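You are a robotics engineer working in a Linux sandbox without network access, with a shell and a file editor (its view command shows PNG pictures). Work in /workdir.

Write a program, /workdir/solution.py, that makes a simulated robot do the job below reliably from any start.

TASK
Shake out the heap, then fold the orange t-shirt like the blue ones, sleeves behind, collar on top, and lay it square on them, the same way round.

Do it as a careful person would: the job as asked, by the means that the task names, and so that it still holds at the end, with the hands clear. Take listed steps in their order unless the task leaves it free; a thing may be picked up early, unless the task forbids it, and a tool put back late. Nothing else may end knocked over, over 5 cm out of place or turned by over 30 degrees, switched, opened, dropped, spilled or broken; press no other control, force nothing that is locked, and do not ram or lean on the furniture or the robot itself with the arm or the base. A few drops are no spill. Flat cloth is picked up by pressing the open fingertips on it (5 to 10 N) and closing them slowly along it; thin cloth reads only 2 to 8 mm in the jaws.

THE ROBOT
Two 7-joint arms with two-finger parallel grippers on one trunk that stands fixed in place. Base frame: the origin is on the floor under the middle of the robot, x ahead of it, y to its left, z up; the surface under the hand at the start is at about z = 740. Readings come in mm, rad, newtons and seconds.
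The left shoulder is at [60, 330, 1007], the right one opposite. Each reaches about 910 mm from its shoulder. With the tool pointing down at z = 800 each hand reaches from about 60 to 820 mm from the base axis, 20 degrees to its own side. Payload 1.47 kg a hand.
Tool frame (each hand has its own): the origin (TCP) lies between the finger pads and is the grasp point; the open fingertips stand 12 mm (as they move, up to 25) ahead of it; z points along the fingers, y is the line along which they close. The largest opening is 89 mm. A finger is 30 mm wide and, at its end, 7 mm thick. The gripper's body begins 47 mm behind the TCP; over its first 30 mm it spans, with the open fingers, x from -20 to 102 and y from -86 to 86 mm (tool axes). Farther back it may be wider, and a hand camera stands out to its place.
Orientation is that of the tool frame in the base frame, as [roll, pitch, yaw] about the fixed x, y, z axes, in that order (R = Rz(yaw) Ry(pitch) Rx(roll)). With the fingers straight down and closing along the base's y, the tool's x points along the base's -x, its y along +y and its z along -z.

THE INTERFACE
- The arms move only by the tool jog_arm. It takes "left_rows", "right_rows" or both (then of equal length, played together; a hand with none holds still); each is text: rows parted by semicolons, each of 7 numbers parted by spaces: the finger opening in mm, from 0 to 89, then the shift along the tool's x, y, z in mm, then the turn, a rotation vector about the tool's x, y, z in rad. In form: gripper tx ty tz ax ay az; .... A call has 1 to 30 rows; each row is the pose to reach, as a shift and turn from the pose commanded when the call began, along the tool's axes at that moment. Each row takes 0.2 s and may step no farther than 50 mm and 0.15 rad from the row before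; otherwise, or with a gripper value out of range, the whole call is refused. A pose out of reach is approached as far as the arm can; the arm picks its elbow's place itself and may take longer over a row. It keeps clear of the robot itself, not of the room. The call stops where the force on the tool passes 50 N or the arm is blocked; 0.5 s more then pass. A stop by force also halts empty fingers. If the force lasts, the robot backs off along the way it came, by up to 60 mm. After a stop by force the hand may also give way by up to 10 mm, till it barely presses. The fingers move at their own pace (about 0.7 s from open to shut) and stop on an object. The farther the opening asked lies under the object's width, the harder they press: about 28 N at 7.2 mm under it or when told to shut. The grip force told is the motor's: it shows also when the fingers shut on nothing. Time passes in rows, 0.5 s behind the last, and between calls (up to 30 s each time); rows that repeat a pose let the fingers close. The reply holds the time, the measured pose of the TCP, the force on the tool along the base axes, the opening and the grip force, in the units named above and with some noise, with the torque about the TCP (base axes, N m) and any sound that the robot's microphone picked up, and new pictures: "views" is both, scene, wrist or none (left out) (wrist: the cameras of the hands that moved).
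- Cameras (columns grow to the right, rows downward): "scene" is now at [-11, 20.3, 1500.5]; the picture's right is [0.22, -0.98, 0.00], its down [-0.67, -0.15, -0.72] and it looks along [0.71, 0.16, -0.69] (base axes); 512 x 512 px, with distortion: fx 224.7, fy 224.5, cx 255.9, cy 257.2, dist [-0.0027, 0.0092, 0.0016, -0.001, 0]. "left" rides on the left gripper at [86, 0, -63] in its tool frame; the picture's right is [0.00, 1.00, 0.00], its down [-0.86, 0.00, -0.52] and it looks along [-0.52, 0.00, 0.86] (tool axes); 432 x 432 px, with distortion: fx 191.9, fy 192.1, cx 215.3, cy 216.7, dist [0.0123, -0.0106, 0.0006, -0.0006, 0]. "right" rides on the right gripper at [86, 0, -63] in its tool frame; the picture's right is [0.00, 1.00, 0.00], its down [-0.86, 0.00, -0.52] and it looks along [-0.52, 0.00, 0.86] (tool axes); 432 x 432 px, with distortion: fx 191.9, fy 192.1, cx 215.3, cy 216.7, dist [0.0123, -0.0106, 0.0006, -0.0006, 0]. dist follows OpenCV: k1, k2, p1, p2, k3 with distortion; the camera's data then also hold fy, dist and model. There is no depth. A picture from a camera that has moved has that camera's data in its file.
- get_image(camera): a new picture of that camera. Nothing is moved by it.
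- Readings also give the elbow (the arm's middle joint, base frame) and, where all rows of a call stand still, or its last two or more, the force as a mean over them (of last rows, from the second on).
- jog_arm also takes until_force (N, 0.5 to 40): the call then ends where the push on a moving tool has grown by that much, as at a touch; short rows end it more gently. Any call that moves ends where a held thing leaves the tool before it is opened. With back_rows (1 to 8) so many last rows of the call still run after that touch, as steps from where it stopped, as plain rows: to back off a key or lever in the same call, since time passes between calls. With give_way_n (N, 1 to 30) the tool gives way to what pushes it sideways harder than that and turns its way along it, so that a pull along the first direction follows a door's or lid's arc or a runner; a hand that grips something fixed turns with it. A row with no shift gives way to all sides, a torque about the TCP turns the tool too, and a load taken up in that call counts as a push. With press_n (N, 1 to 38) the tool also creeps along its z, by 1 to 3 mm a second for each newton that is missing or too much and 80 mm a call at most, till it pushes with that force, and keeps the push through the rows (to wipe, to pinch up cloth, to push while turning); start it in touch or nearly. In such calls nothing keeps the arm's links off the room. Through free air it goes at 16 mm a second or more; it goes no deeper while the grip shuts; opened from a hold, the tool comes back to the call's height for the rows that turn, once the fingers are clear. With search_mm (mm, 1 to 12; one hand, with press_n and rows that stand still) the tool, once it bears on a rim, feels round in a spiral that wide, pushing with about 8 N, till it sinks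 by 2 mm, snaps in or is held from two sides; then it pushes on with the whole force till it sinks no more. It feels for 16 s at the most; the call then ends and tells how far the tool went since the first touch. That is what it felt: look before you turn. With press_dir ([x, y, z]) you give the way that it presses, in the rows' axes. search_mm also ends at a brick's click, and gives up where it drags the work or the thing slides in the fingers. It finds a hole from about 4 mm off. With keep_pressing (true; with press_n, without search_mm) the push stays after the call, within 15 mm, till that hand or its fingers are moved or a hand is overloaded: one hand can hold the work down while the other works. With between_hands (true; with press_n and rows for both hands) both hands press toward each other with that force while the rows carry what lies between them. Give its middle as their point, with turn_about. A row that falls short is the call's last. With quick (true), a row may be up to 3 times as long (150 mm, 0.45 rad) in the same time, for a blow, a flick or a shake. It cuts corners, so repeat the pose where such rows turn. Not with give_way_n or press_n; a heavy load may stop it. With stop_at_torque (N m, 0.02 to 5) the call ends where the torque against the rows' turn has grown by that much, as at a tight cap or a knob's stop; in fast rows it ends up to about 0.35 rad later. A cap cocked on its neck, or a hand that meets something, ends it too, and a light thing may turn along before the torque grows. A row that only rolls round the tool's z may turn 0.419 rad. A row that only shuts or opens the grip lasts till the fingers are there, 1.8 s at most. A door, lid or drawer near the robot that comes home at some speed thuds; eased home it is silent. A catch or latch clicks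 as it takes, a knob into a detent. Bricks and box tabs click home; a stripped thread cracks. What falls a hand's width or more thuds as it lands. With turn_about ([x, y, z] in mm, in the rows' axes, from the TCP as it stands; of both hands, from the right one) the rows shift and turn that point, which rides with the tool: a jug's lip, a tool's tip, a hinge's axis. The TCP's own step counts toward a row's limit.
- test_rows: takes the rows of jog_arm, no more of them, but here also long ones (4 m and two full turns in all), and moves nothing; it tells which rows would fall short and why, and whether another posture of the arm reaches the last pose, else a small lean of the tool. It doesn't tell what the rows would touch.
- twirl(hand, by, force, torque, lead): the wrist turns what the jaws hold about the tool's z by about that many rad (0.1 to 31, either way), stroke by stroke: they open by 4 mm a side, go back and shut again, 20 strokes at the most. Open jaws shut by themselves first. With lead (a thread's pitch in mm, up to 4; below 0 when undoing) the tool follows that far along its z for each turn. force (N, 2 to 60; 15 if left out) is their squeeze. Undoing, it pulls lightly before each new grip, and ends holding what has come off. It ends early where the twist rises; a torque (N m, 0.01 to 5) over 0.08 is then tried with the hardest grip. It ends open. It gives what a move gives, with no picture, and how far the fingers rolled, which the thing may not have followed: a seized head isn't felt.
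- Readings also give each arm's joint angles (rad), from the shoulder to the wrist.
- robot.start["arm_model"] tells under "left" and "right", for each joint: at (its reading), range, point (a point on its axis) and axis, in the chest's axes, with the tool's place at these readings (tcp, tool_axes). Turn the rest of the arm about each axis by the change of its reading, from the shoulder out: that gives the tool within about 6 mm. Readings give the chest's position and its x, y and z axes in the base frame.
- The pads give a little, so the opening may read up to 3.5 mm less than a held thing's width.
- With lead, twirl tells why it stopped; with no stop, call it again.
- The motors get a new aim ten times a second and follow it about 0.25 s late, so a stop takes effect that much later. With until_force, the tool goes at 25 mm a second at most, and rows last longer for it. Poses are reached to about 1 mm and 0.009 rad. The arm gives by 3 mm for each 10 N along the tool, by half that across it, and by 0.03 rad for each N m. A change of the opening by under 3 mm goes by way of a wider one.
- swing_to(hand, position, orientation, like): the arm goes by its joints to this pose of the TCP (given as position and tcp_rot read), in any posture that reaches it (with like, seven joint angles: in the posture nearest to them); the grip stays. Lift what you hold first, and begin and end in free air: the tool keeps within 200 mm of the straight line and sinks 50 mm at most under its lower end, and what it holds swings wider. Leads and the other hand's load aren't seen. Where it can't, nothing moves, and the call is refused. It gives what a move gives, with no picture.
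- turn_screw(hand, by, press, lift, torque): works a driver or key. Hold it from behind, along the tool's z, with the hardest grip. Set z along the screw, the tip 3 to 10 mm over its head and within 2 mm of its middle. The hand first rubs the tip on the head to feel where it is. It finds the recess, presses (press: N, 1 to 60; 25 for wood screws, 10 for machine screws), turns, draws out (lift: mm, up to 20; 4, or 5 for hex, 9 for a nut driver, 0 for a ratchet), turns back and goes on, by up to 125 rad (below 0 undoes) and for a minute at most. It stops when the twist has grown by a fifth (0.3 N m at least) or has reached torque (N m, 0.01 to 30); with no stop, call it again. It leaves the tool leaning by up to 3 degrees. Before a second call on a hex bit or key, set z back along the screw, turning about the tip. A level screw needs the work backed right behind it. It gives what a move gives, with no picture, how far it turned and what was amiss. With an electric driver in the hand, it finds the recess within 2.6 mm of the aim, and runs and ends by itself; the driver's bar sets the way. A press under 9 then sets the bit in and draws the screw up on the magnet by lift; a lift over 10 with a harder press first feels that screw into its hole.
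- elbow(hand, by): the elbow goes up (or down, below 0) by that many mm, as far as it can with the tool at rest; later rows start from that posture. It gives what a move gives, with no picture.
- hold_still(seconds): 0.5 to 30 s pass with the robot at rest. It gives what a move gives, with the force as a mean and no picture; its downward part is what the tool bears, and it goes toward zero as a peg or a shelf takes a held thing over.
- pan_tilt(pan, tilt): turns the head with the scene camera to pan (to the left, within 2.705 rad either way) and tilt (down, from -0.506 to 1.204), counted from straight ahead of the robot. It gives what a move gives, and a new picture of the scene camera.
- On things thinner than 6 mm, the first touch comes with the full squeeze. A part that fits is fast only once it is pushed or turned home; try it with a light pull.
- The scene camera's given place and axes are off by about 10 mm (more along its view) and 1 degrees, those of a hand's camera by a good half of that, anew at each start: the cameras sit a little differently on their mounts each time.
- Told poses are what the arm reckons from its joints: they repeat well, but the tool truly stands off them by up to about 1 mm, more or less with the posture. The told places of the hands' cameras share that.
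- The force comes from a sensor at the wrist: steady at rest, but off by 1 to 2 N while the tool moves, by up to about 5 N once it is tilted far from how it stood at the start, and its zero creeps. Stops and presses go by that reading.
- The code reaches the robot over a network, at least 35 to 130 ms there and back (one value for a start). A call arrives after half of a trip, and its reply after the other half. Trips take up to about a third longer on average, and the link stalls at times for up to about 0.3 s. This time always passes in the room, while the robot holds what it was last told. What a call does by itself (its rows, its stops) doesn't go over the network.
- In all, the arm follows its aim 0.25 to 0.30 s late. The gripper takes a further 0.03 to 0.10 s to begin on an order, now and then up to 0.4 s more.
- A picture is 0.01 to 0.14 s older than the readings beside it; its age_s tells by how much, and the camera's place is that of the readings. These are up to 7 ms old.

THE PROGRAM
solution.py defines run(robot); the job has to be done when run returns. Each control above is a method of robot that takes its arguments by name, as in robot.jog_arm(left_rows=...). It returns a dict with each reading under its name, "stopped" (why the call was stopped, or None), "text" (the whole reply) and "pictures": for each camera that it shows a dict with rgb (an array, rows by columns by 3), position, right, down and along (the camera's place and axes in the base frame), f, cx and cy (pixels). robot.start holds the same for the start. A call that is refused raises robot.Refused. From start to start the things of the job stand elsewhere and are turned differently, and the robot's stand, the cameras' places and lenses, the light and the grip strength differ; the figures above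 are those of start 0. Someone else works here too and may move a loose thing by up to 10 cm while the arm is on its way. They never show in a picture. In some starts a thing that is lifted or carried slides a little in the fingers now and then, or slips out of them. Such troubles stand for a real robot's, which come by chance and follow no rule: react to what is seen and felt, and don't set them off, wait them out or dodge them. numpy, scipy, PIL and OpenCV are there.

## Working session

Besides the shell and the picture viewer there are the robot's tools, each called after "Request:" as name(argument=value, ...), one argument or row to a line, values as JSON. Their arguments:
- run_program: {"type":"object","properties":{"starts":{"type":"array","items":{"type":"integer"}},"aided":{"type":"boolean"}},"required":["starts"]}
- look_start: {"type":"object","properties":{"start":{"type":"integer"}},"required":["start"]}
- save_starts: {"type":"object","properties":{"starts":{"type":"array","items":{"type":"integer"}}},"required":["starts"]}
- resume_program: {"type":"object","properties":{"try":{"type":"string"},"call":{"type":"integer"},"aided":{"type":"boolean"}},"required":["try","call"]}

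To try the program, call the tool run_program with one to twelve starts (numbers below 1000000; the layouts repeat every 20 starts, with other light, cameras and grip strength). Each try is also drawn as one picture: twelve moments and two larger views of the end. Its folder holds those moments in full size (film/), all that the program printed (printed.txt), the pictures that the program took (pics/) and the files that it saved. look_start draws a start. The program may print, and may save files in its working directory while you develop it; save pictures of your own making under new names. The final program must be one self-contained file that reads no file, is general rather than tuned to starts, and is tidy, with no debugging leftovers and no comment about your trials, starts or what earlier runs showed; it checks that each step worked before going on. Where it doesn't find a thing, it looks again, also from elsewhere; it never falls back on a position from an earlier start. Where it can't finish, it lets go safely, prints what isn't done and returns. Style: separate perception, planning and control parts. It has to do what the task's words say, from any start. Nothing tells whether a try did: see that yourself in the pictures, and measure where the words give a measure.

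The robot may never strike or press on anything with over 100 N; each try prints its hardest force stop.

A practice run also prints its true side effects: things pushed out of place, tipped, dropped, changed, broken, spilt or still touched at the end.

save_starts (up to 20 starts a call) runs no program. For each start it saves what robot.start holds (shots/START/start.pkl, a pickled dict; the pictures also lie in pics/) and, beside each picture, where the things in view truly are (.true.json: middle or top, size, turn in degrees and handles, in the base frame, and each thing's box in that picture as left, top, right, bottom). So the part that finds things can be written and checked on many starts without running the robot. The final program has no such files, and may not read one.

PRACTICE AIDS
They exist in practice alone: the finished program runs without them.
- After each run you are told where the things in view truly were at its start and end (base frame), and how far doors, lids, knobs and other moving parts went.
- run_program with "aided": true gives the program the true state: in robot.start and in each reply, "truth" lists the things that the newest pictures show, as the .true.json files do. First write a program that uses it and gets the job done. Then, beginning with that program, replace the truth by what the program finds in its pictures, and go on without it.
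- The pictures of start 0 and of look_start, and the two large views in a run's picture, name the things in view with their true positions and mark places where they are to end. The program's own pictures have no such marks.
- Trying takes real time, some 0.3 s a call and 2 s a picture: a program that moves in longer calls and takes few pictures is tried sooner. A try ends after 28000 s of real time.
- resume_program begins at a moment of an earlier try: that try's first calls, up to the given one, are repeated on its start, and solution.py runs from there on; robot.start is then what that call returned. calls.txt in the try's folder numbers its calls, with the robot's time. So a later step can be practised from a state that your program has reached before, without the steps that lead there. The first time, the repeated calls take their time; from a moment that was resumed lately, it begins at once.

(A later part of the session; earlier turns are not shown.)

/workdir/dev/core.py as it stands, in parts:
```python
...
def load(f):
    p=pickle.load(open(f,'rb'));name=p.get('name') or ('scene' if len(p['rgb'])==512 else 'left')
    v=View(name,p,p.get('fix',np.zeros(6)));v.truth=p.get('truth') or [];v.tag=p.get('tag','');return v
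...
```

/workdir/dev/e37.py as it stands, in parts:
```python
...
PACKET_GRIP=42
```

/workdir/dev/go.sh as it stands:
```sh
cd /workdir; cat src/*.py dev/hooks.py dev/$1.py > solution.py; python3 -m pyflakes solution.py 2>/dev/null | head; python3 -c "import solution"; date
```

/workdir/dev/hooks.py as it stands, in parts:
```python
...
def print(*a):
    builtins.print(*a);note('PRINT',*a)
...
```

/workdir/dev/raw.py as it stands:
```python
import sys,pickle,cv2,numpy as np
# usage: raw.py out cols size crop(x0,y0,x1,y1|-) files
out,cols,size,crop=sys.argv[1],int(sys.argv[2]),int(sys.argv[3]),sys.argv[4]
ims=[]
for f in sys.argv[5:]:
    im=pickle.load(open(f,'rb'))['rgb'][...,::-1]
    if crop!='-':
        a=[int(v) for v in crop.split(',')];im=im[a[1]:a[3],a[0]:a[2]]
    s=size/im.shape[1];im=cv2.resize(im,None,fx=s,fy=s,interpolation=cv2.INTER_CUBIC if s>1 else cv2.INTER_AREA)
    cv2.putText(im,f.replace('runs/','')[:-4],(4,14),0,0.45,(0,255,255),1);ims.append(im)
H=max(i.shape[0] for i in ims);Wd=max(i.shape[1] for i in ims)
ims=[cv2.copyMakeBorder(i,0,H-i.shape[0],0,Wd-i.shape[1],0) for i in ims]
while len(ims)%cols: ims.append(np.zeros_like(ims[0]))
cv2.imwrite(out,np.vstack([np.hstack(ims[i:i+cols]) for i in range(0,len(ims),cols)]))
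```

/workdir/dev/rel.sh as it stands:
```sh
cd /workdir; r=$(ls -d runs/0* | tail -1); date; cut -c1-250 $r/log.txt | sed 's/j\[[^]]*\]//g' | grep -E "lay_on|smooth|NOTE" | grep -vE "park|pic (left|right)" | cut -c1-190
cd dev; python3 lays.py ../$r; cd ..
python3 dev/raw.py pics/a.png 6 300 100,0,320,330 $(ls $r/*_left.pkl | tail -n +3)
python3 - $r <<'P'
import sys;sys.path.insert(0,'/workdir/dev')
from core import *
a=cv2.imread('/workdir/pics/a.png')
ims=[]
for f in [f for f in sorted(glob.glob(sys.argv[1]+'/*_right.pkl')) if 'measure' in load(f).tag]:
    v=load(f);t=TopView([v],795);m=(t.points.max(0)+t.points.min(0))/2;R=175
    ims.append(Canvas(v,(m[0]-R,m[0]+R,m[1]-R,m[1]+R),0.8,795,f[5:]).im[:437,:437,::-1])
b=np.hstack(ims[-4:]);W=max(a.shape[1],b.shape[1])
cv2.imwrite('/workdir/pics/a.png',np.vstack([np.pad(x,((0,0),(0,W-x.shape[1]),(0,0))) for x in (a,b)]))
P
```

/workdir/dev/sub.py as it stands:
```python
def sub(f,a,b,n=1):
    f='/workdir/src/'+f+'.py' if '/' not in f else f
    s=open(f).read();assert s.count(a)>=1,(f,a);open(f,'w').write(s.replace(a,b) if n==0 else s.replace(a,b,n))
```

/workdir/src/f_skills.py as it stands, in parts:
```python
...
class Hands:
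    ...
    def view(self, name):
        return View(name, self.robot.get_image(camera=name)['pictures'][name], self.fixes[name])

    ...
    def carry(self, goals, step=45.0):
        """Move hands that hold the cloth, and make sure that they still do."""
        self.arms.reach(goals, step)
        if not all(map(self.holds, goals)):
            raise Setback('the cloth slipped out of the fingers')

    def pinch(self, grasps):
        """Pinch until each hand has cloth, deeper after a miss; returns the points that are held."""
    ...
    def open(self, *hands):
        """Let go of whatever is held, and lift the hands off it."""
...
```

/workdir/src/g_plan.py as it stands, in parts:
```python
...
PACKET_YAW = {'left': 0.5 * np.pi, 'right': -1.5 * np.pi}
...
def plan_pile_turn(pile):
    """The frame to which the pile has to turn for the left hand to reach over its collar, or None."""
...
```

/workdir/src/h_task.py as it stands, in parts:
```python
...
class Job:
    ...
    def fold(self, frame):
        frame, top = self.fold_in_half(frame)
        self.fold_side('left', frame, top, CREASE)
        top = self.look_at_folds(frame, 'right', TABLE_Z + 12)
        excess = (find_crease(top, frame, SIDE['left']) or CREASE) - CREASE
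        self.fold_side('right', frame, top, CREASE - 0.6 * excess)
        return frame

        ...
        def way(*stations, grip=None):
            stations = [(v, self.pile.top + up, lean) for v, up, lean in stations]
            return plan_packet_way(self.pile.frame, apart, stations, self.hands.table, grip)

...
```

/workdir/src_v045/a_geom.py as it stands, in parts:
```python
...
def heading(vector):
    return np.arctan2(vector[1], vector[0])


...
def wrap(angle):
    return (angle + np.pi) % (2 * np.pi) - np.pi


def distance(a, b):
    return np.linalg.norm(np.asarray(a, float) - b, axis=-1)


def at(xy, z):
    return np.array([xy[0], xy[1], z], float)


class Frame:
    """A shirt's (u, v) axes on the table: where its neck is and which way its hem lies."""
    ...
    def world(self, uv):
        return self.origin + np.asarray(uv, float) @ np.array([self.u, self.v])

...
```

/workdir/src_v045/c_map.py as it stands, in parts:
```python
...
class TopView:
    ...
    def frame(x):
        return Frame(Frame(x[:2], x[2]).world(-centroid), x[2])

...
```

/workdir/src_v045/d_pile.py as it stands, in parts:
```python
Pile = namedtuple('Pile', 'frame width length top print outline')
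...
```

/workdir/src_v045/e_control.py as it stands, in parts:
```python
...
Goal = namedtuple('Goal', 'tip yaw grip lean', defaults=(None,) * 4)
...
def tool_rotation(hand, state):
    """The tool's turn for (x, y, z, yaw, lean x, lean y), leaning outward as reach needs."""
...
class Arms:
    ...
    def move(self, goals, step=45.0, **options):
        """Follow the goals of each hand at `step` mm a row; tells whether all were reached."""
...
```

View /workdir/pics/a.png

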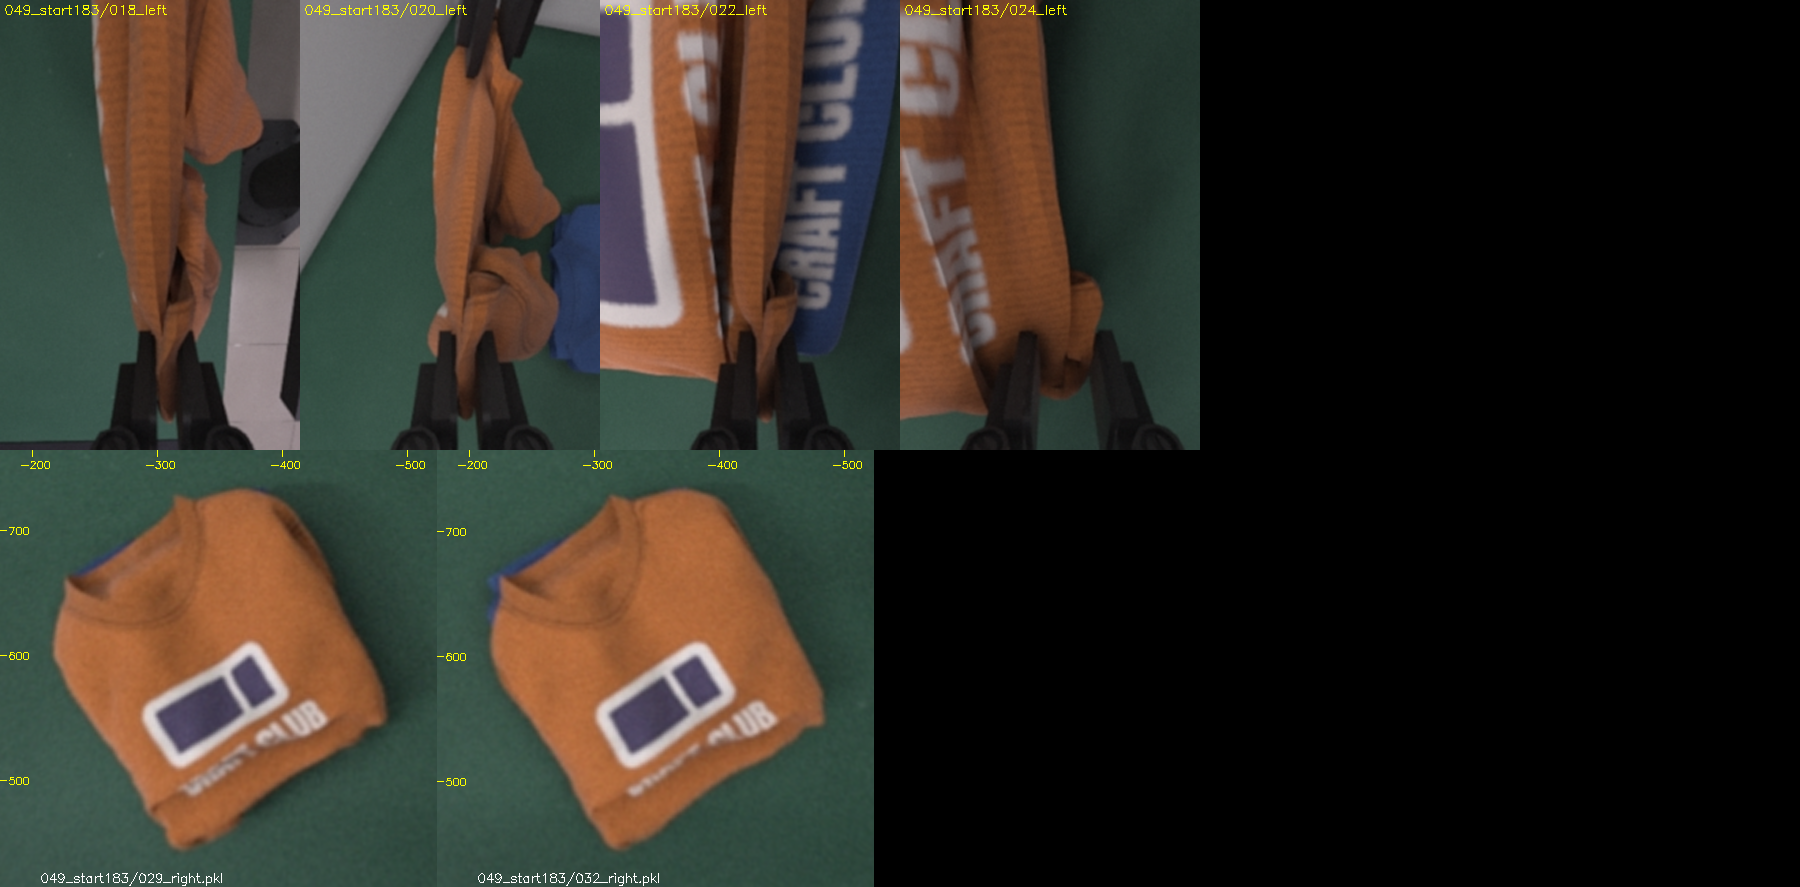

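```bash
cd /workdir/dev; python3 - <<'E'
from sub import sub
sub('h_task',"""        self.arms.move(way((end - 4, 18, 0.15), (end - 11, 12, 0), (end - 50, 12, 0), grip=22), step=12)
""","""        self.arms.move(way((end - 10, 25, 0.22), (end - 21, 25, 0.1), (end - 27, 16, 0), (end - 64, 15, 0), grip=24),
                       step=12)
""")
sub('h_task',"end = PACKET_GRIP + 8 - half","end = PACKET_GRIP + 3 - half")
sub('h_task',"(end + 25, 41, 0.2), (end, 20, 0.28))","(end + 25, 41, 0.2), (end, 22, 0.28))")
E
sh go.sh e37
```

```text
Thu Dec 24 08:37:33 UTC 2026
```

Request:
resume_program(
  try="038_start183",
  call=132,
  aided=true,
)

```text
start 183: the program ran to its end; ended at 249 s after 32 calls; force stops 0; side effects: none; picture: runs/050_start183/film.png
truly, at the start (base frame, mm): orange club t-shirt middle [485.0, 95.0, 777.0], its own corners (two of the hem, then the upper outer ends) [[473.0, 163.0, 742.0], [503.0, 119.0, 742.0], [495.0, -14.0, 741.0], [422.0, 109.0, 745.0]], the middle of its top edge [478.0, 59.0, 797.0], 16% lying open; folded club t-shirt middle [610.0, -345.0, 771.0], turned -62.0 degrees; folded club t-shirt middle [615.0, -340.0, 750.0], turned -63.0 degrees
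truly, at the end (base frame, mm): orange club t-shirt middle [597.0, -355.0, 796.0], its own corners (two of the hem, then the upper outer ends) [[655.0, -301.0, 789.0], [695.0, -326.0, 783.0], [637.0, -386.0, 791.0], [546.0, -310.0, 782.0]], the middle of its top edge [718.0, -297.0, 782.0], 29% lying open; folded club t-shirt middle [610.0, -345.0, 771.0], turned -62.0 degrees; folded club t-shirt middle [615.0, -340.0, 750.0], turned -63.0 degrees
the shirt is not of the size of the blue ones
```

```bash
cd /workdir; sh dev/rel.sh
```

```text
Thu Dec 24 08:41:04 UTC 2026
NOTE find_packet [387.  75.] 0.0 232.0 256.0 0.92
19 [117s sim 231.6] reach/lay_on_pile/stack l:[735, -189, 999] w6.9 F[1.0, 0.0, 0.4]  r:[807, -335, 990] w7.1 F[-0.3, -1.3, -1.0] 
21 [141s sim 235.9] reach/lay_on_pile/stack l:[498, -311, 801] w6.9 F[1.4, -0.3, 3.1]  r:[570, -455, 799] w7.1 F[0.5, -0.6, 1.3] 
23 [154s sim 238.2] lay_on_pile/stack/run l:[441, -340, 793] w23.9 F[-0.3, 0.4, -0.2]  r:[513, -484, 792] w24.4 F[0.5, -0.8, 0.3] 
25 [162s sim 240.8] open/open_/lay_on_pile l:[440, -340, 897] w40.0 F[0.1, 0.2, 0.0]  r:[512, -483, 895] w40.5 F[0.4, -0.7, 1.0] 
NOTE find_pile [ 606.3 -346.1] 0.534 [237.2 241.  813. ] [  1.9 -31.1] bulge 11.649 fill 0.852
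NOTE find_fault is not of the size of the blue ones edges [-6.4 -5.1] [10.8  3.9] 0.066
NOTE PRINT the shirt is not of the size of the blue ones
050_183/032 pk 232 prot  0  4 notch   4   5 half-widths sh 107 118 mid 119 112 fold 106 106 fill 0.852 top 813 pu   2 7.1/7.6(-0.7) 6.9/7.1 6.9/7.1
```

View /workdir/pics/a.png

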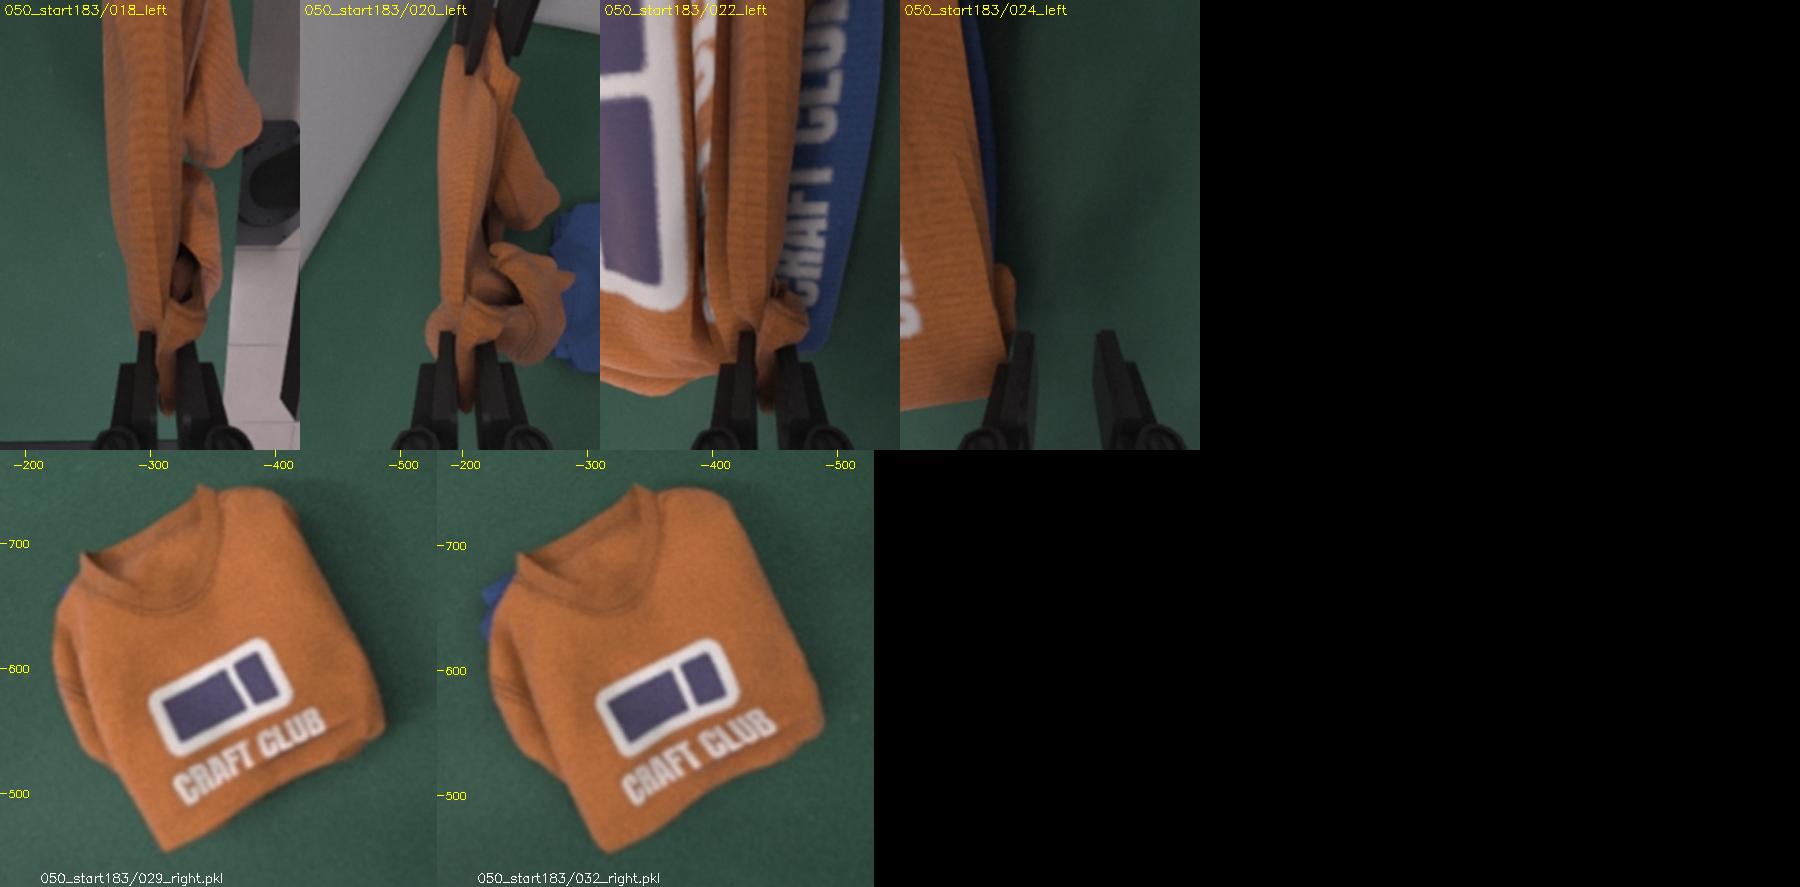

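```bash
cd /workdir; cp -r src src_v050; cp src_v045/f_skills.py src/f_skills.py; cd dev; python3 - <<'E'
from sub import sub
sub('g_plan',"PACKET_GRIP = 32 ","PACKET_GRIP = 40 ")
sub('g_plan',"""OVERSHOOT = 55 ""","""PACKET_LEAN = {'left': -0.5, 'right': 0.2}
OVERSHOOT = 55 """)
sub('g_plan',"""thickness=8, yaw=PACKET_YAW[hand] + frame.angle, dip=0.34, least=3.5)""","""thickness=8, yaw=PACKET_YAW[hand] + frame.angle, lean=frame.u * PACKET_LEAN[hand],
                        dip=0.34, least=3.5)""")
sub('g_plan',"sideways = -0.25 if hand == 'left' else np.interp(xy[1] - table[2], [140, 205], [-0.3, 0.25])","sideways = -0.55 if hand == 'left' else np.interp(xy[1] - table[2], [140, 230], [-0.3, 0.35])")
sub('h_task',"""        self.hands.pinch({'right': grasps['right']})
        self.hands.carry({'right': [Goal(self.arms.state['right'][:3] + [0, 0, 6], lean=fold.u * 0.45)]})
        self.arms.move({'left': [Goal(at(left + fold.u * 70, 900), grasps['left'].yaw, 50)]}, step=120)
        self.hands.pinch({'left': grasps['left']})
        held =""","""        self.hands.pinch(grasps)
        held =""")
sub('h_task',"packet.frame.angle), distance(left, right)","packet.frame.angle), distance(left, right) - 4")
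E
sh go.sh e36
```

```text
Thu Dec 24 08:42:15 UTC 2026
```

Request:
resume_program(
  try="038_start183",
  call=132,
  aided=true,
)

```text
start 183: the program ran to its end; ended at 242 s after 27 calls; force stops 0; side effects: none; picture: runs/051_start183/film.png
truly, at the start (base frame, mm): orange club t-shirt middle [485.0, 95.0, 777.0], its own corners (two of the hem, then the upper outer ends) [[473.0, 163.0, 742.0], [503.0, 119.0, 742.0], [495.0, -14.0, 741.0], [422.0, 109.0, 745.0]], the middle of its top edge [478.0, 59.0, 797.0], 16% lying open; folded club t-shirt middle [610.0, -345.0, 771.0], turned -62.0 degrees; folded club t-shirt middle [615.0, -340.0, 750.0], turned -63.0 degrees
truly, at the end (base frame, mm): orange club t-shirt middle [607.0, -348.0, 796.0], its own corners (two of the hem, then the upper outer ends) [[687.0, -277.0, 789.0], [708.0, -327.0, 783.0], [641.0, -388.0, 784.0], [584.0, -353.0, 782.0]], the middle of its top edge [723.0, -284.0, 782.0], 27% lying open; folded club t-shirt middle [610.0, -345.0, 771.0], turned -62.0 degrees; folded club t-shirt middle [615.0, -340.0, 750.0], turned -63.0 degrees
the shirt is not a rectangle
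```

```bash
cd /workdir; sh dev/rel.sh
```

```text
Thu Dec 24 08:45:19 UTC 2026
NOTE find_packet [387.  75.] 0.0 232.0 256.0 0.92
14 [89s sim 224.6] reach/lay_on_pile/stack l:[738, -191, 1001] w5.6 F[1.2, -0.2, 0.2]  r:[807, -334, 992] w6.0 F[-1.7, -0.5, -0.7] 
16 [116s sim 228.6] reach/lay_on_pile/stack l:[500, -312, 806] w5.2 F[1.7, -1.7, 1.9]  r:[569, -454, 802] w6.0 F[0.2, -0.2, 1.0] 
18 [129s sim 230.8] lay_on_pile/stack/run l:[442, -341, 799] w24.4 F[0.6, 0.7, -0.1]  r:[511, -483, 793] w24.4 F[0.3, -0.5, 0.5] 
20 [131s sim 233.4] open/open_/lay_on_pile l:[442, -341, 899] w40.5 F[0.4, 0.8, 0.0]  r:[511, -483, 897] w40.5 F[0.2, -1.0, 0.6] 
NOTE find_pile [ 616.5 -343.4] 0.42 [214.2 248.5 811.6] [  9.5 -29.2] bulge 15.728 fill 0.851
NOTE find_fault is not a rectangle edges [-0.9  5.8] [ 3.  14.3] -0.048
NOTE PRINT the shirt is not a rectangle
051_183/027 pk 232 prot  0  4 notch  21  12 half-widths sh  98 101 mid 103 105 fold 104 105 fill 0.851 top 812 pu  10 6.0/7.1 5.6/6.4(1.2) 5.6/6.0
```

View /workdir/pics/a.png

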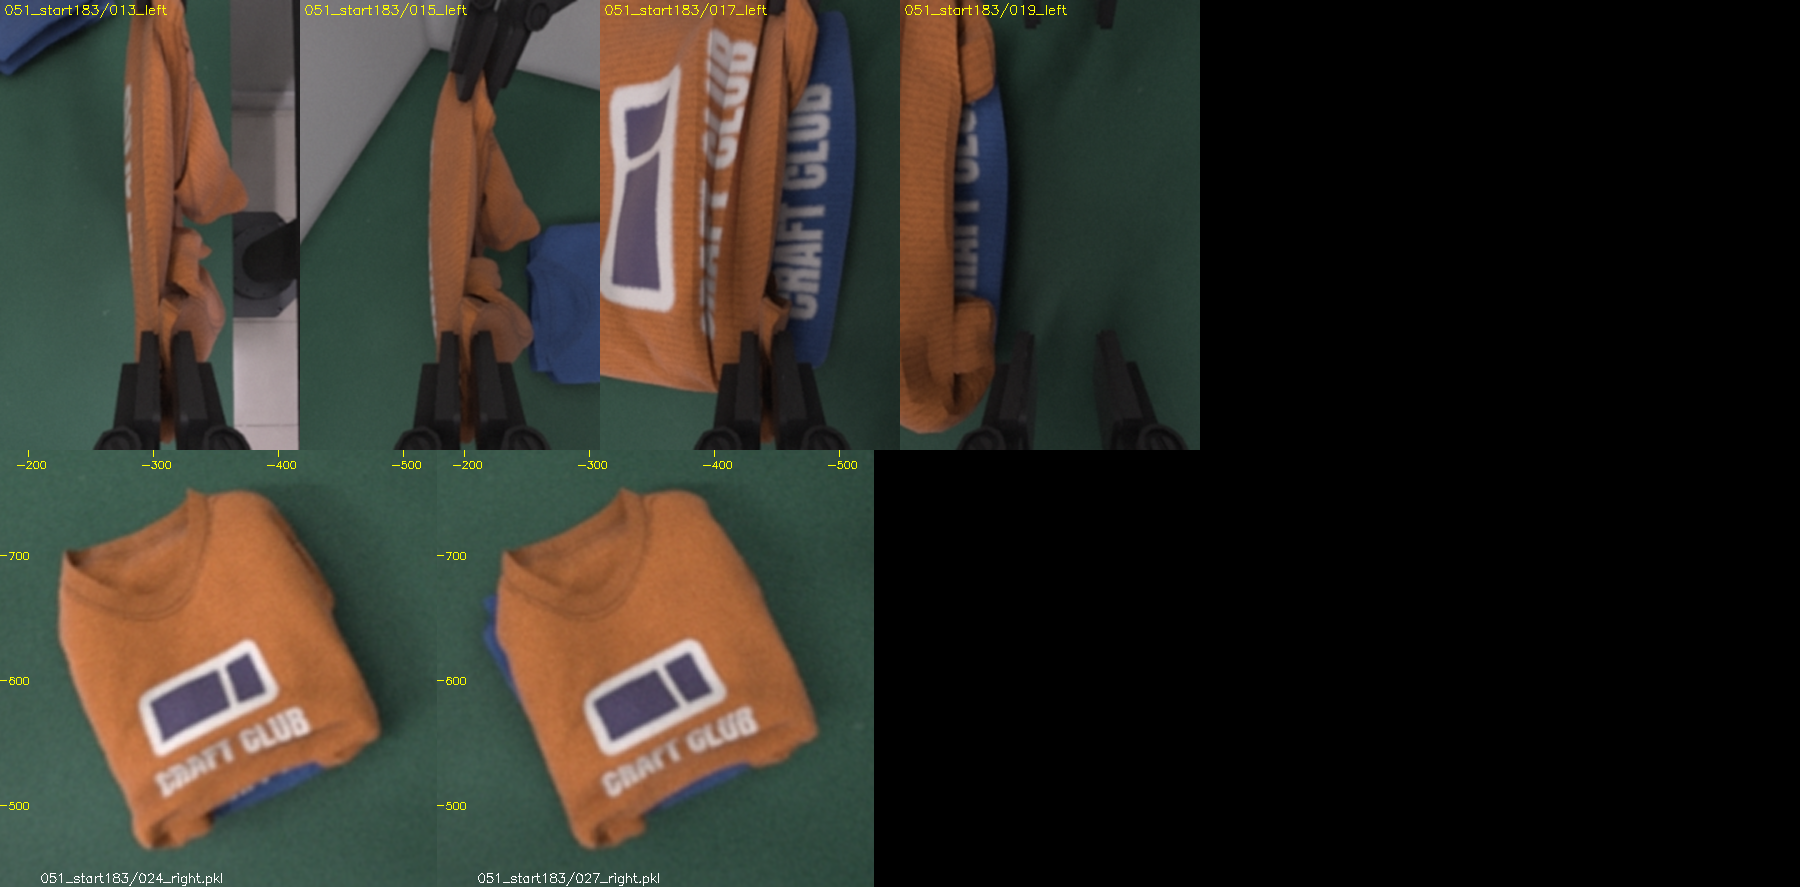

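```bash
cd /workdir; rm -r src; cp -r src_v050 src; cd dev; python3 - <<'E'
from sub import sub
sub('g_plan',"PACKET_GRIP = 32 ","PACKET_GRIP = 39 ")
E
cat piles.py | head -20; cat > twist.py <<'E'
from core import *
P=pickle.load(open('piles.pkl','rb'));print(type(P),list(P.items())[:1] if isinstance(P,dict) else P[:1])
E
python3 twist.py
```

```text
from core import *
import json
def true_piles():
    out={}
    for i in range(20):
        t=sum([json.load(open(f))['things'] for f in glob.glob(f'/workdir/shots/{i}/pics/*.true.json')],[])
        P=[q for q in t if 'folded' in q['name']]
        if not P:
            for f in glob.glob(f'/workdir/runs/*start1?{i%10}/*.pkl'):
                if int(f.split('start')[1][:3])%20==i: P+=[q for q in load(f).truth if 'folded' in q['name']]
                if len(P)>1: break
        P.sort(key=lambda q:-q['centre'][2]);out[i]=[Frame(p['centre'][:2],np.radians(p['yaw']+90)) for p in (P[0],P[-1])]
    return out
if __name__=='__main__':
  for i,(T,L) in true_piles().items():
    d=lambda a,b,o=55:distance(at(T.world((76+a,125+o-b)),1005),SHOULDERS['left'])
    def first(f):
        for t in range(0,400,4):
            if f(t): return t
    R=900
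<class 'dict'> [(0, (array([ 642., -403.]), np.float64(-0.03490658503988659)))]
```

```bash
cd /workdir/dev; cat > twist.py <<'E'
from core import *
P=pickle.load(open('piles.pkl','rb'))
for i,(o,a) in P.items():
    pile=Pile(Frame(o,a),214,238,776,None,None);t=plan_pile_turn(pile);F=t or pile.frame;out=[]
    for pitch in (0,0.4,0.7,1.0):
        row=[]
        for v,z in ((183-25*np.sin(pitch),271),(98,201),(5,143)):
            xy=F.world((80,v));R=tool_rotation('left',np.r_[xy,776+z,0.5*np.pi+F.angle,F.v*pitch-0.25*F.u]).as_matrix()
            row.append('%.2f'%abs(np.arcsin(R[2,0])))
        xy=F.world((80,183-25*np.sin(pitch)));R=tool_rotation('left',np.r_[xy,776+271,0.5*np.pi+F.angle,F.v*pitch-0.25*F.u]).as_matrix()
        out.append(' '.join(row)+' (el %.2f yaw %.2f)'%(np.arccos(-R[2,2]),wrap(heading(R[:2,0])-F.angle+np.pi/2)))
    print('%2d'%i,F.origin.round(),'%5.2f'%F.angle,'T' if t else ' ',' | '.join(out))
E
python3 twist.py
```

```text
 0 [ 631. -339.]  0.39 T 0.85 0.64 0.46 (el 0.98 yaw -0.32) | 0.67 0.48 0.33 (el 0.98 yaw -0.22) | 0.58 0.39 0.26 (el 1.11 yaw -0.21) | 0.56 0.33 0.21 (el 1.37 yaw -0.24)
 1 [ 623. -328.]  0.35   0.81 0.60 0.41 (el 0.95 yaw -0.30) | 0.62 0.43 0.27 (el 0.94 yaw -0.20) | 0.51 0.33 0.23 (el 1.05 yaw -0.18) | 0.43 0.23 0.21 (el 1.25 yaw -0.18)
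 2 [ 534. -461.]  0.44 T 0.91 0.73 0.62 (el 0.96 yaw -0.20) | 0.81 0.67 0.61 (el 1.02 yaw -0.21) | 0.85 0.72 0.70 (el 1.26 yaw -0.29) | 0.98 1.01 1.09 (el 1.60 yaw -0.49)
 3 [ 610. -345.]  0.49   0.75 0.56 0.41 (el 0.79 yaw -0.15) | 0.59 0.44 0.33 (el 0.82 yaw -0.14) | 0.52 0.38 0.30 (el 0.99 yaw -0.15) | 0.48 0.35 0.31 (el 1.24 yaw -0.18)
 4 [ 641. -357.]  0.47 T 0.89 0.68 0.52 (el 0.99 yaw -0.29) | 0.73 0.56 0.43 (el 1.01 yaw -0.23) | 0.69 0.52 0.42 (el 1.18 yaw -0.24) | 0.84 0.58 0.49 (el 1.61 yaw -0.45)
 5 [ 654. -297.]  0.54   0.73 0.54 0.39 (el 0.78 yaw -0.15) | 0.56 0.41 0.30 (el 0.81 yaw -0.13) | 0.48 0.34 0.25 (el 0.96 yaw -0.14) | 0.43 0.29 0.23 (el 1.20 yaw -0.16)
 6 [ 484. -407.]  0.10   0.77 0.56 0.37 (el 0.93 yaw -0.30) | 0.57 0.38 0.24 (el 0.90 yaw -0.19) | 0.44 0.25 0.23 (el 0.99 yaw -0.16) | 0.33 0.21 0.21 (el 1.16 yaw -0.15)
 7 [ 485. -415.]  0.21   0.75 0.55 0.37 (el 0.84 yaw -0.21) | 0.57 0.40 0.25 (el 0.85 yaw -0.15) | 0.46 0.30 0.23 (el 0.98 yaw -0.15) | 0.37 0.21 0.21 (el 1.17 yaw -0.15)
 8 [ 496. -298.] -0.24   0.53 0.42 0.25 (el 0.92 yaw -0.32) | 0.39 0.24 0.24 (el 0.83 yaw -0.16) | 0.26 0.23 0.23 (el 0.81 yaw -0.10) | 0.21 0.21 0.21 (el 1.03 yaw -0.12)
 9 [ 628. -315.]  0.28 T 0.81 0.60 0.41 (el 1.02 yaw -0.39) | 0.62 0.42 0.24 (el 0.99 yaw -0.23) | 0.49 0.29 0.23 (el 1.07 yaw -0.19) | 0.38 0.21 0.21 (el 1.23 yaw -0.17)
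10 [ 605. -321.]  0.21 T 0.78 0.58 0.38 (el 1.02 yaw -0.39) | 0.59 0.39 0.24 (el 0.97 yaw -0.22) | 0.45 0.25 0.23 (el 1.04 yaw -0.17) | 0.33 0.21 0.21 (el 1.18 yaw -0.15)
11 [ 510. -335.] -0.16 T 0.62 0.49 0.30 (el 1.06 yaw -0.42) | 0.47 0.30 0.24 (el 0.96 yaw -0.22) | 0.34 0.23 0.23 (el 0.96 yaw -0.14) | 0.21 0.21 0.21 (el 1.03 yaw -0.12)
12 [ 468. -341.]  0.10   0.58 0.37 0.25 (el 0.66 yaw -0.14) | 0.37 0.24 0.24 (el 0.63 yaw -0.09) | 0.23 0.23 0.23 (el 0.74 yaw -0.09) | 0.21 0.21 0.21 (el 1.03 yaw -0.12)
13 [ 649. -276.]  0.27 T 0.77 0.57 0.37 (el 1.01 yaw -0.38) | 0.57 0.38 0.24 (el 0.95 yaw -0.21) | 0.44 0.24 0.23 (el 1.02 yaw -0.17) | 0.30 0.21 0.21 (el 1.15 yaw -0.14)
14 [ 610. -366.]  0.36 T 0.88 0.66 0.48 (el 1.01 yaw -0.34) | 0.70 0.51 0.36 (el 1.01 yaw -0.23) | 0.62 0.43 0.30 (el 1.15 yaw -0.23) | 0.65 0.40 0.26 (el 1.46 yaw -0.30)
15 [ 597. -369.]  0.34 T 0.85 0.64 0.46 (el 0.99 yaw -0.33) | 0.68 0.49 0.33 (el 0.99 yaw -0.23) | 0.59 0.40 0.27 (el 1.13 yaw -0.21) | 0.58 0.35 0.21 (el 1.39 yaw -0.25)
16 [ 568. -331.]  0.07 T 0.73 0.55 0.34 (el 1.04 yaw -0.42) | 0.54 0.35 0.24 (el 0.97 yaw -0.22) | 0.41 0.23 0.23 (el 1.01 yaw -0.16) | 0.26 0.21 0.21 (el 1.11 yaw -0.13)
17 [ 580. -278.] -0.04 T 0.62 0.48 0.30 (el 1.03 yaw -0.40) | 0.46 0.29 0.24 (el 0.93 yaw -0.20) | 0.33 0.23 0.23 (el 0.94 yaw -0.14) | 0.21 0.21 0.21 (el 1.03 yaw -0.12)
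18 [ 515. -307.] -0.25 T 0.54 0.45 0.28 (el 1.05 yaw -0.39) | 0.42 0.28 0.24 (el 0.94 yaw -0.20) | 0.30 0.23 0.23 (el 0.92 yaw -0.13) | 0.21 0.21 0.21 (el 1.03 yaw -0.12)
19 [ 511. -338.] -0.14 T 0.64 0.50 0.30 (el 1.05 yaw -0.42) | 0.48 0.31 0.24 (el 0.95 yaw -0.21) | 0.34 0.23 0.23 (el 0.96 yaw -0.14) | 0.21 0.21 0.21 (el 1.03 yaw -0.12)
```

```bash
cd /workdir/dev; python3 - <<'E'
from sub import sub
sub('h_task',"""way((half + 15, hang + 30, 0), (half + OVERSHOOT, hang + 25, 0),
                             (half + OVERSHOOT, hang - 30, 0)), step=30)
        self.hands.carry(way((half - 30, hang - 45, 0), (half - 0.5 * hang, 0.58 * hang, 0),
                             (end + 25, 41, 0.2), (end, 22, 0.28)), step=25)""","""way((half, hang + 28, 0.55), (half + OVERSHOOT - 12, hang + 22, 0.6),
                             (half + OVERSHOOT - 12, hang - 32, 0.6)), step=30)
        self.hands.carry(way((half - 38, hang - 46, 0.55), (half - 0.52 * hang, 0.58 * hang, 0.45),
                             (end + 25, 41, 0.3), (end, 22, 0.28)), step=25)""")
sub('h_task',"half, hang = packet.length / 2, packet.length - 10","half, hang = packet.length / 2, packet.length - 12")
E
sh go.sh e36
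```

```text
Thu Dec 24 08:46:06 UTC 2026
```

Request:
resume_program(
  try="038_start183",
  call=132,
  aided=true,
)

```text
start 183: the program ran to its end; ended at 251 s after 35 calls; force stops 0; side effects: none; picture: runs/052_start183/film.png
truly, at the start (base frame, mm): orange club t-shirt middle [485.0, 95.0, 777.0], its own corners (two of the hem, then the upper outer ends) [[473.0, 163.0, 742.0], [503.0, 119.0, 742.0], [495.0, -14.0, 741.0], [422.0, 109.0, 745.0]], the middle of its top edge [478.0, 59.0, 797.0], 16% lying open; folded club t-shirt middle [610.0, -345.0, 771.0], turned -62.0 degrees; folded club t-shirt middle [615.0, -340.0, 750.0], turned -63.0 degrees
truly, at the end (base frame, mm): orange club t-shirt middle [602.0, -348.0, 795.0], its own corners (two of the hem, then the upper outer ends) [[673.0, -273.0, 786.0], [699.0, -328.0, 783.0], [649.0, -368.0, 782.0], [571.0, -316.0, 786.0]], the middle of its top edge [722.0, -288.0, 779.0], 30% lying open; folded club t-shirt middle [610.0, -345.0, 771.0], turned -62.0 degrees; folded club t-shirt middle [615.0, -340.0, 750.0], turned -63.0 degrees
```

```bash
cd /workdir; sh dev/rel.sh
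```

```text
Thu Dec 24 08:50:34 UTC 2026
NOTE find_packet [387.  75.] 0.0 232.0 256.0 0.92
19 [128s sim 232.2] reach/lay_on_pile/stack l:[724, -196, 992] w6.9 F[1.1, -1.4, 2.1]  r:[796, -341, 989] w7.1 F[-0.1, -2.9, -1.3] 
21 [155s sim 236.4] reach/lay_on_pile/stack l:[496, -314, 802] w7.1 F[2.2, 0.0, 3.4]  r:[568, -456, 800] w7.1 F[1.1, -0.9, 1.2] 
23 [171s sim 238.7] lay_on_pile/stack/run l:[437, -342, 793] w23.9 F[0.4, 0.6, 0.3]  r:[510, -486, 792] w24.4 F[0.4, -0.6, 0.5] 
25 [177s sim 240.4] open/open_/lay_on_pile l:[438, -341, 896] w40.0 F[0.0, 0.5, -0.9]  r:[509, -485, 896] w40.5 F[0.0, -0.7, 0.1] 
NOTE find_pile [ 612.6 -341.9] 0.501 [234.6 247.3 807.3] [  5.  -30.5] bulge 5.901 fill 0.885
NOTE find_fault None edges [-5.6 -1.4] [10.7 13.8] 0.033
NOTE has_moved False
052_183/032 pk 232 prot  0  4 notch   3   1 half-widths sh 113 117 mid 117 112 fold 106 109 fill 0.885 top 807 pu   5 7.1/7.6(-0.6) 6.9/7.1 7.1/7.1
```

View /workdir/pics/a.png

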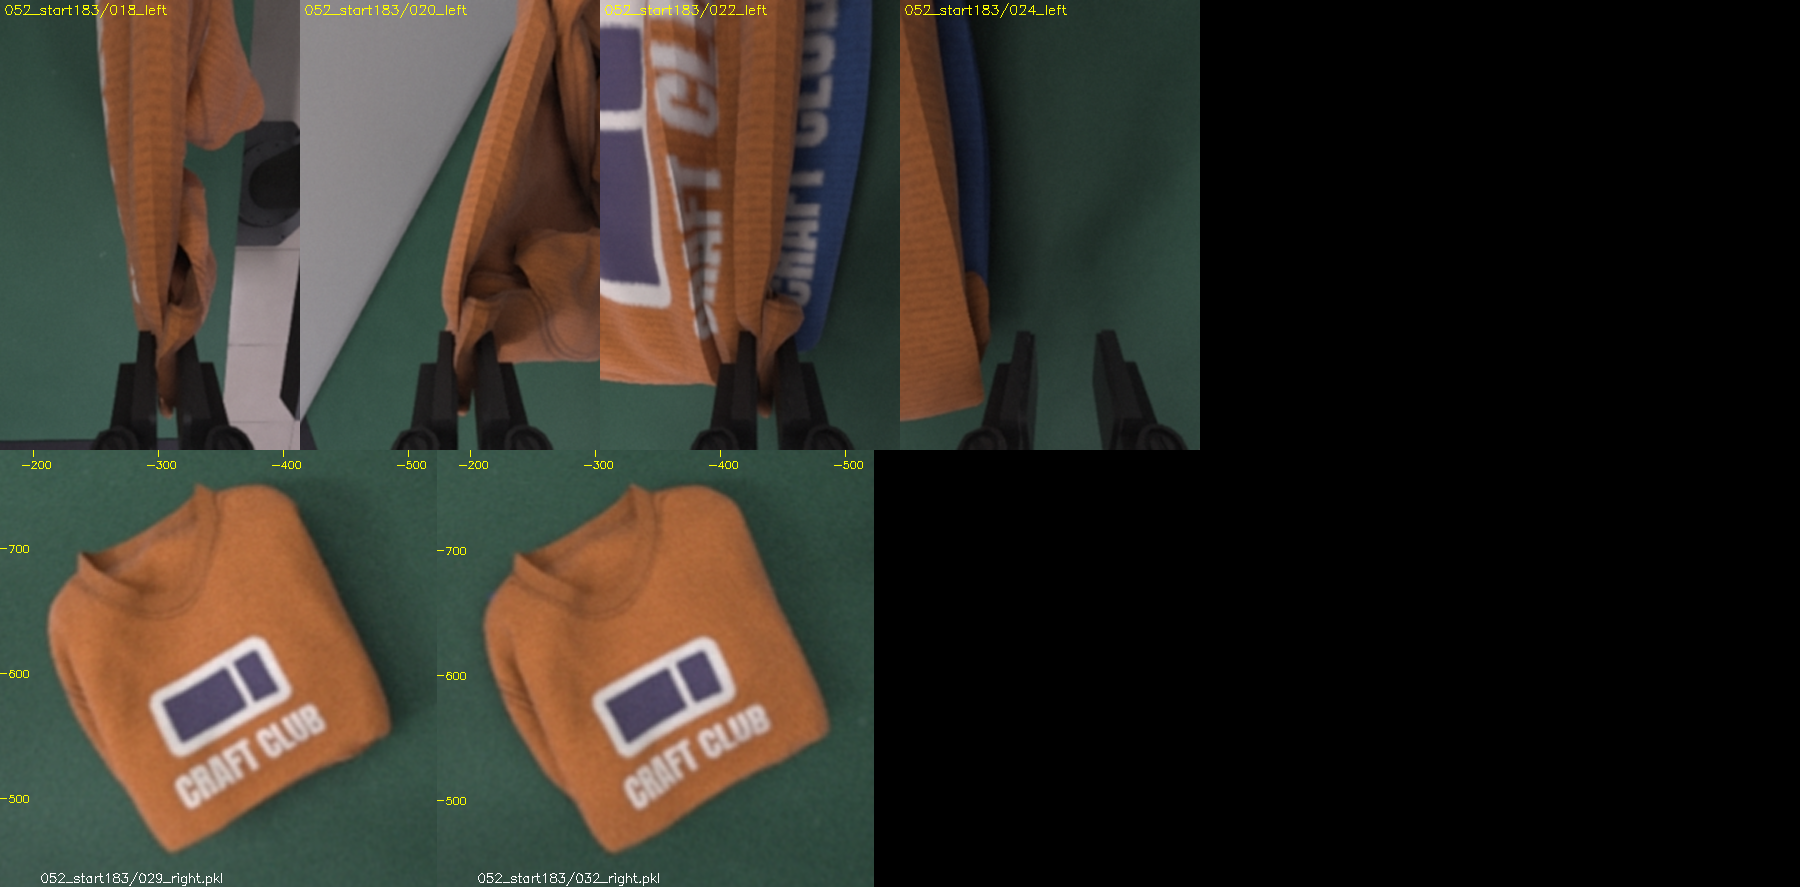

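```bash
cd /workdir; cat > dev/full.py <<'E'
PATIENCE=300
CACHED=False
_pu=Job.pick_up
def pick_up(self,*a):
    r=_pu(self,*a);self.hands.view('left');return r
Job.pick_up=pick_up
_run=run
def run(robot):
    _run(robot)
E
sh dev/go.sh full; python3 dev/fake.py 3 2>&1 | tail -3; grep -c . /tmp/f/log.txt; grep PRINT /tmp/f/log.txt | head
```

```text
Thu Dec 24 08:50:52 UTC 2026
Setback: no folded shirt shows on the pile.
Not done: the orange t-shirt does not lie neatly folded on the pile.
172
NOTE PRINT Setback: no folded shirt shows on the pile.
NOTE PRINT Not done: the orange t-shirt does not lie neatly folded on the pile.
```

```bash
cd /workdir; ls; wc -l src/*.py; tail -30 solution.py
```

```text
dev
pics
runs
shots
solution.py
src
src_v030
src_v034
src_v036
src_v045
src_v050
start0
   63 src/a_geom.py
  138 src/b_camera.py
  136 src/c_map.py
  149 src/d_lie.py
   87 src/d_pile.py
  167 src/e_control.py
  248 src/f_skills.py
  150 src/g_plan.py
  337 src/h_task.py
 1475 total
logged('plan_lift',lambda r,*a:r[:1])
logged('find_laid_out',lambda r,top,hem:(*fr_(r[0]),'fit',r[1],'drop',shoulder_drop(top,r[0]),'print',shows_print(top)))
logged('find_half_folded',lambda r,*a:(*fr_(r[0]),r[1]))
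logged('find_packet',lambda r,*a:(*fr_(r.frame),*r[1:]))
logged('find_pile',lambda r,*a:(*fr_(r.frame),np.array(r[1:4]),r.print,'bulge',bulge(r),'fill',cv2.contourArea(r.outline.astype(np.float32))/r.width/r.length))
def _edges(r,shirt,pile):
    b=pile.frame.local(shirt.frame.world(shirt.outline));w=np.array([pile.width,pile.length])/2
    return r,'edges',b.min(0)+w,b.max(0)-w,wrap(shirt.frame.angle-pile.frame.angle)
_ff=find_fault
def find_fault(shirt,pile):
    r=_ff(shirt,pile);note('find_fault',*_edges(r,shirt,pile));return r
logged('find_crease',lambda r,*a:[r])
_off=Arms.is_off
def _is_off(s,h):
    r=_off(s,h)
    if r: log('  off',h,s.state[h][:3]-s.tip(h),(s.rotation[h].inv()*s.turn(h)).as_rotvec()*1000)
    return r
Arms.is_off=_is_off
logged('has_moved',lambda r,*a:[r])
logged('plan_pile_turn',lambda r,p:(*fr_(r),r.angle-p.frame.angle))
logged('tighten',lambda r,*a:[r],Span)
PATIENCE=300
CACHED=False
_pu=Job.pick_up
def pick_up(self,*a):
    r=_pu(self,*a);self.hands.view('left');return r
Job.pick_up=pick_up
_run=run
def run(robot):
    _run(robot)
```

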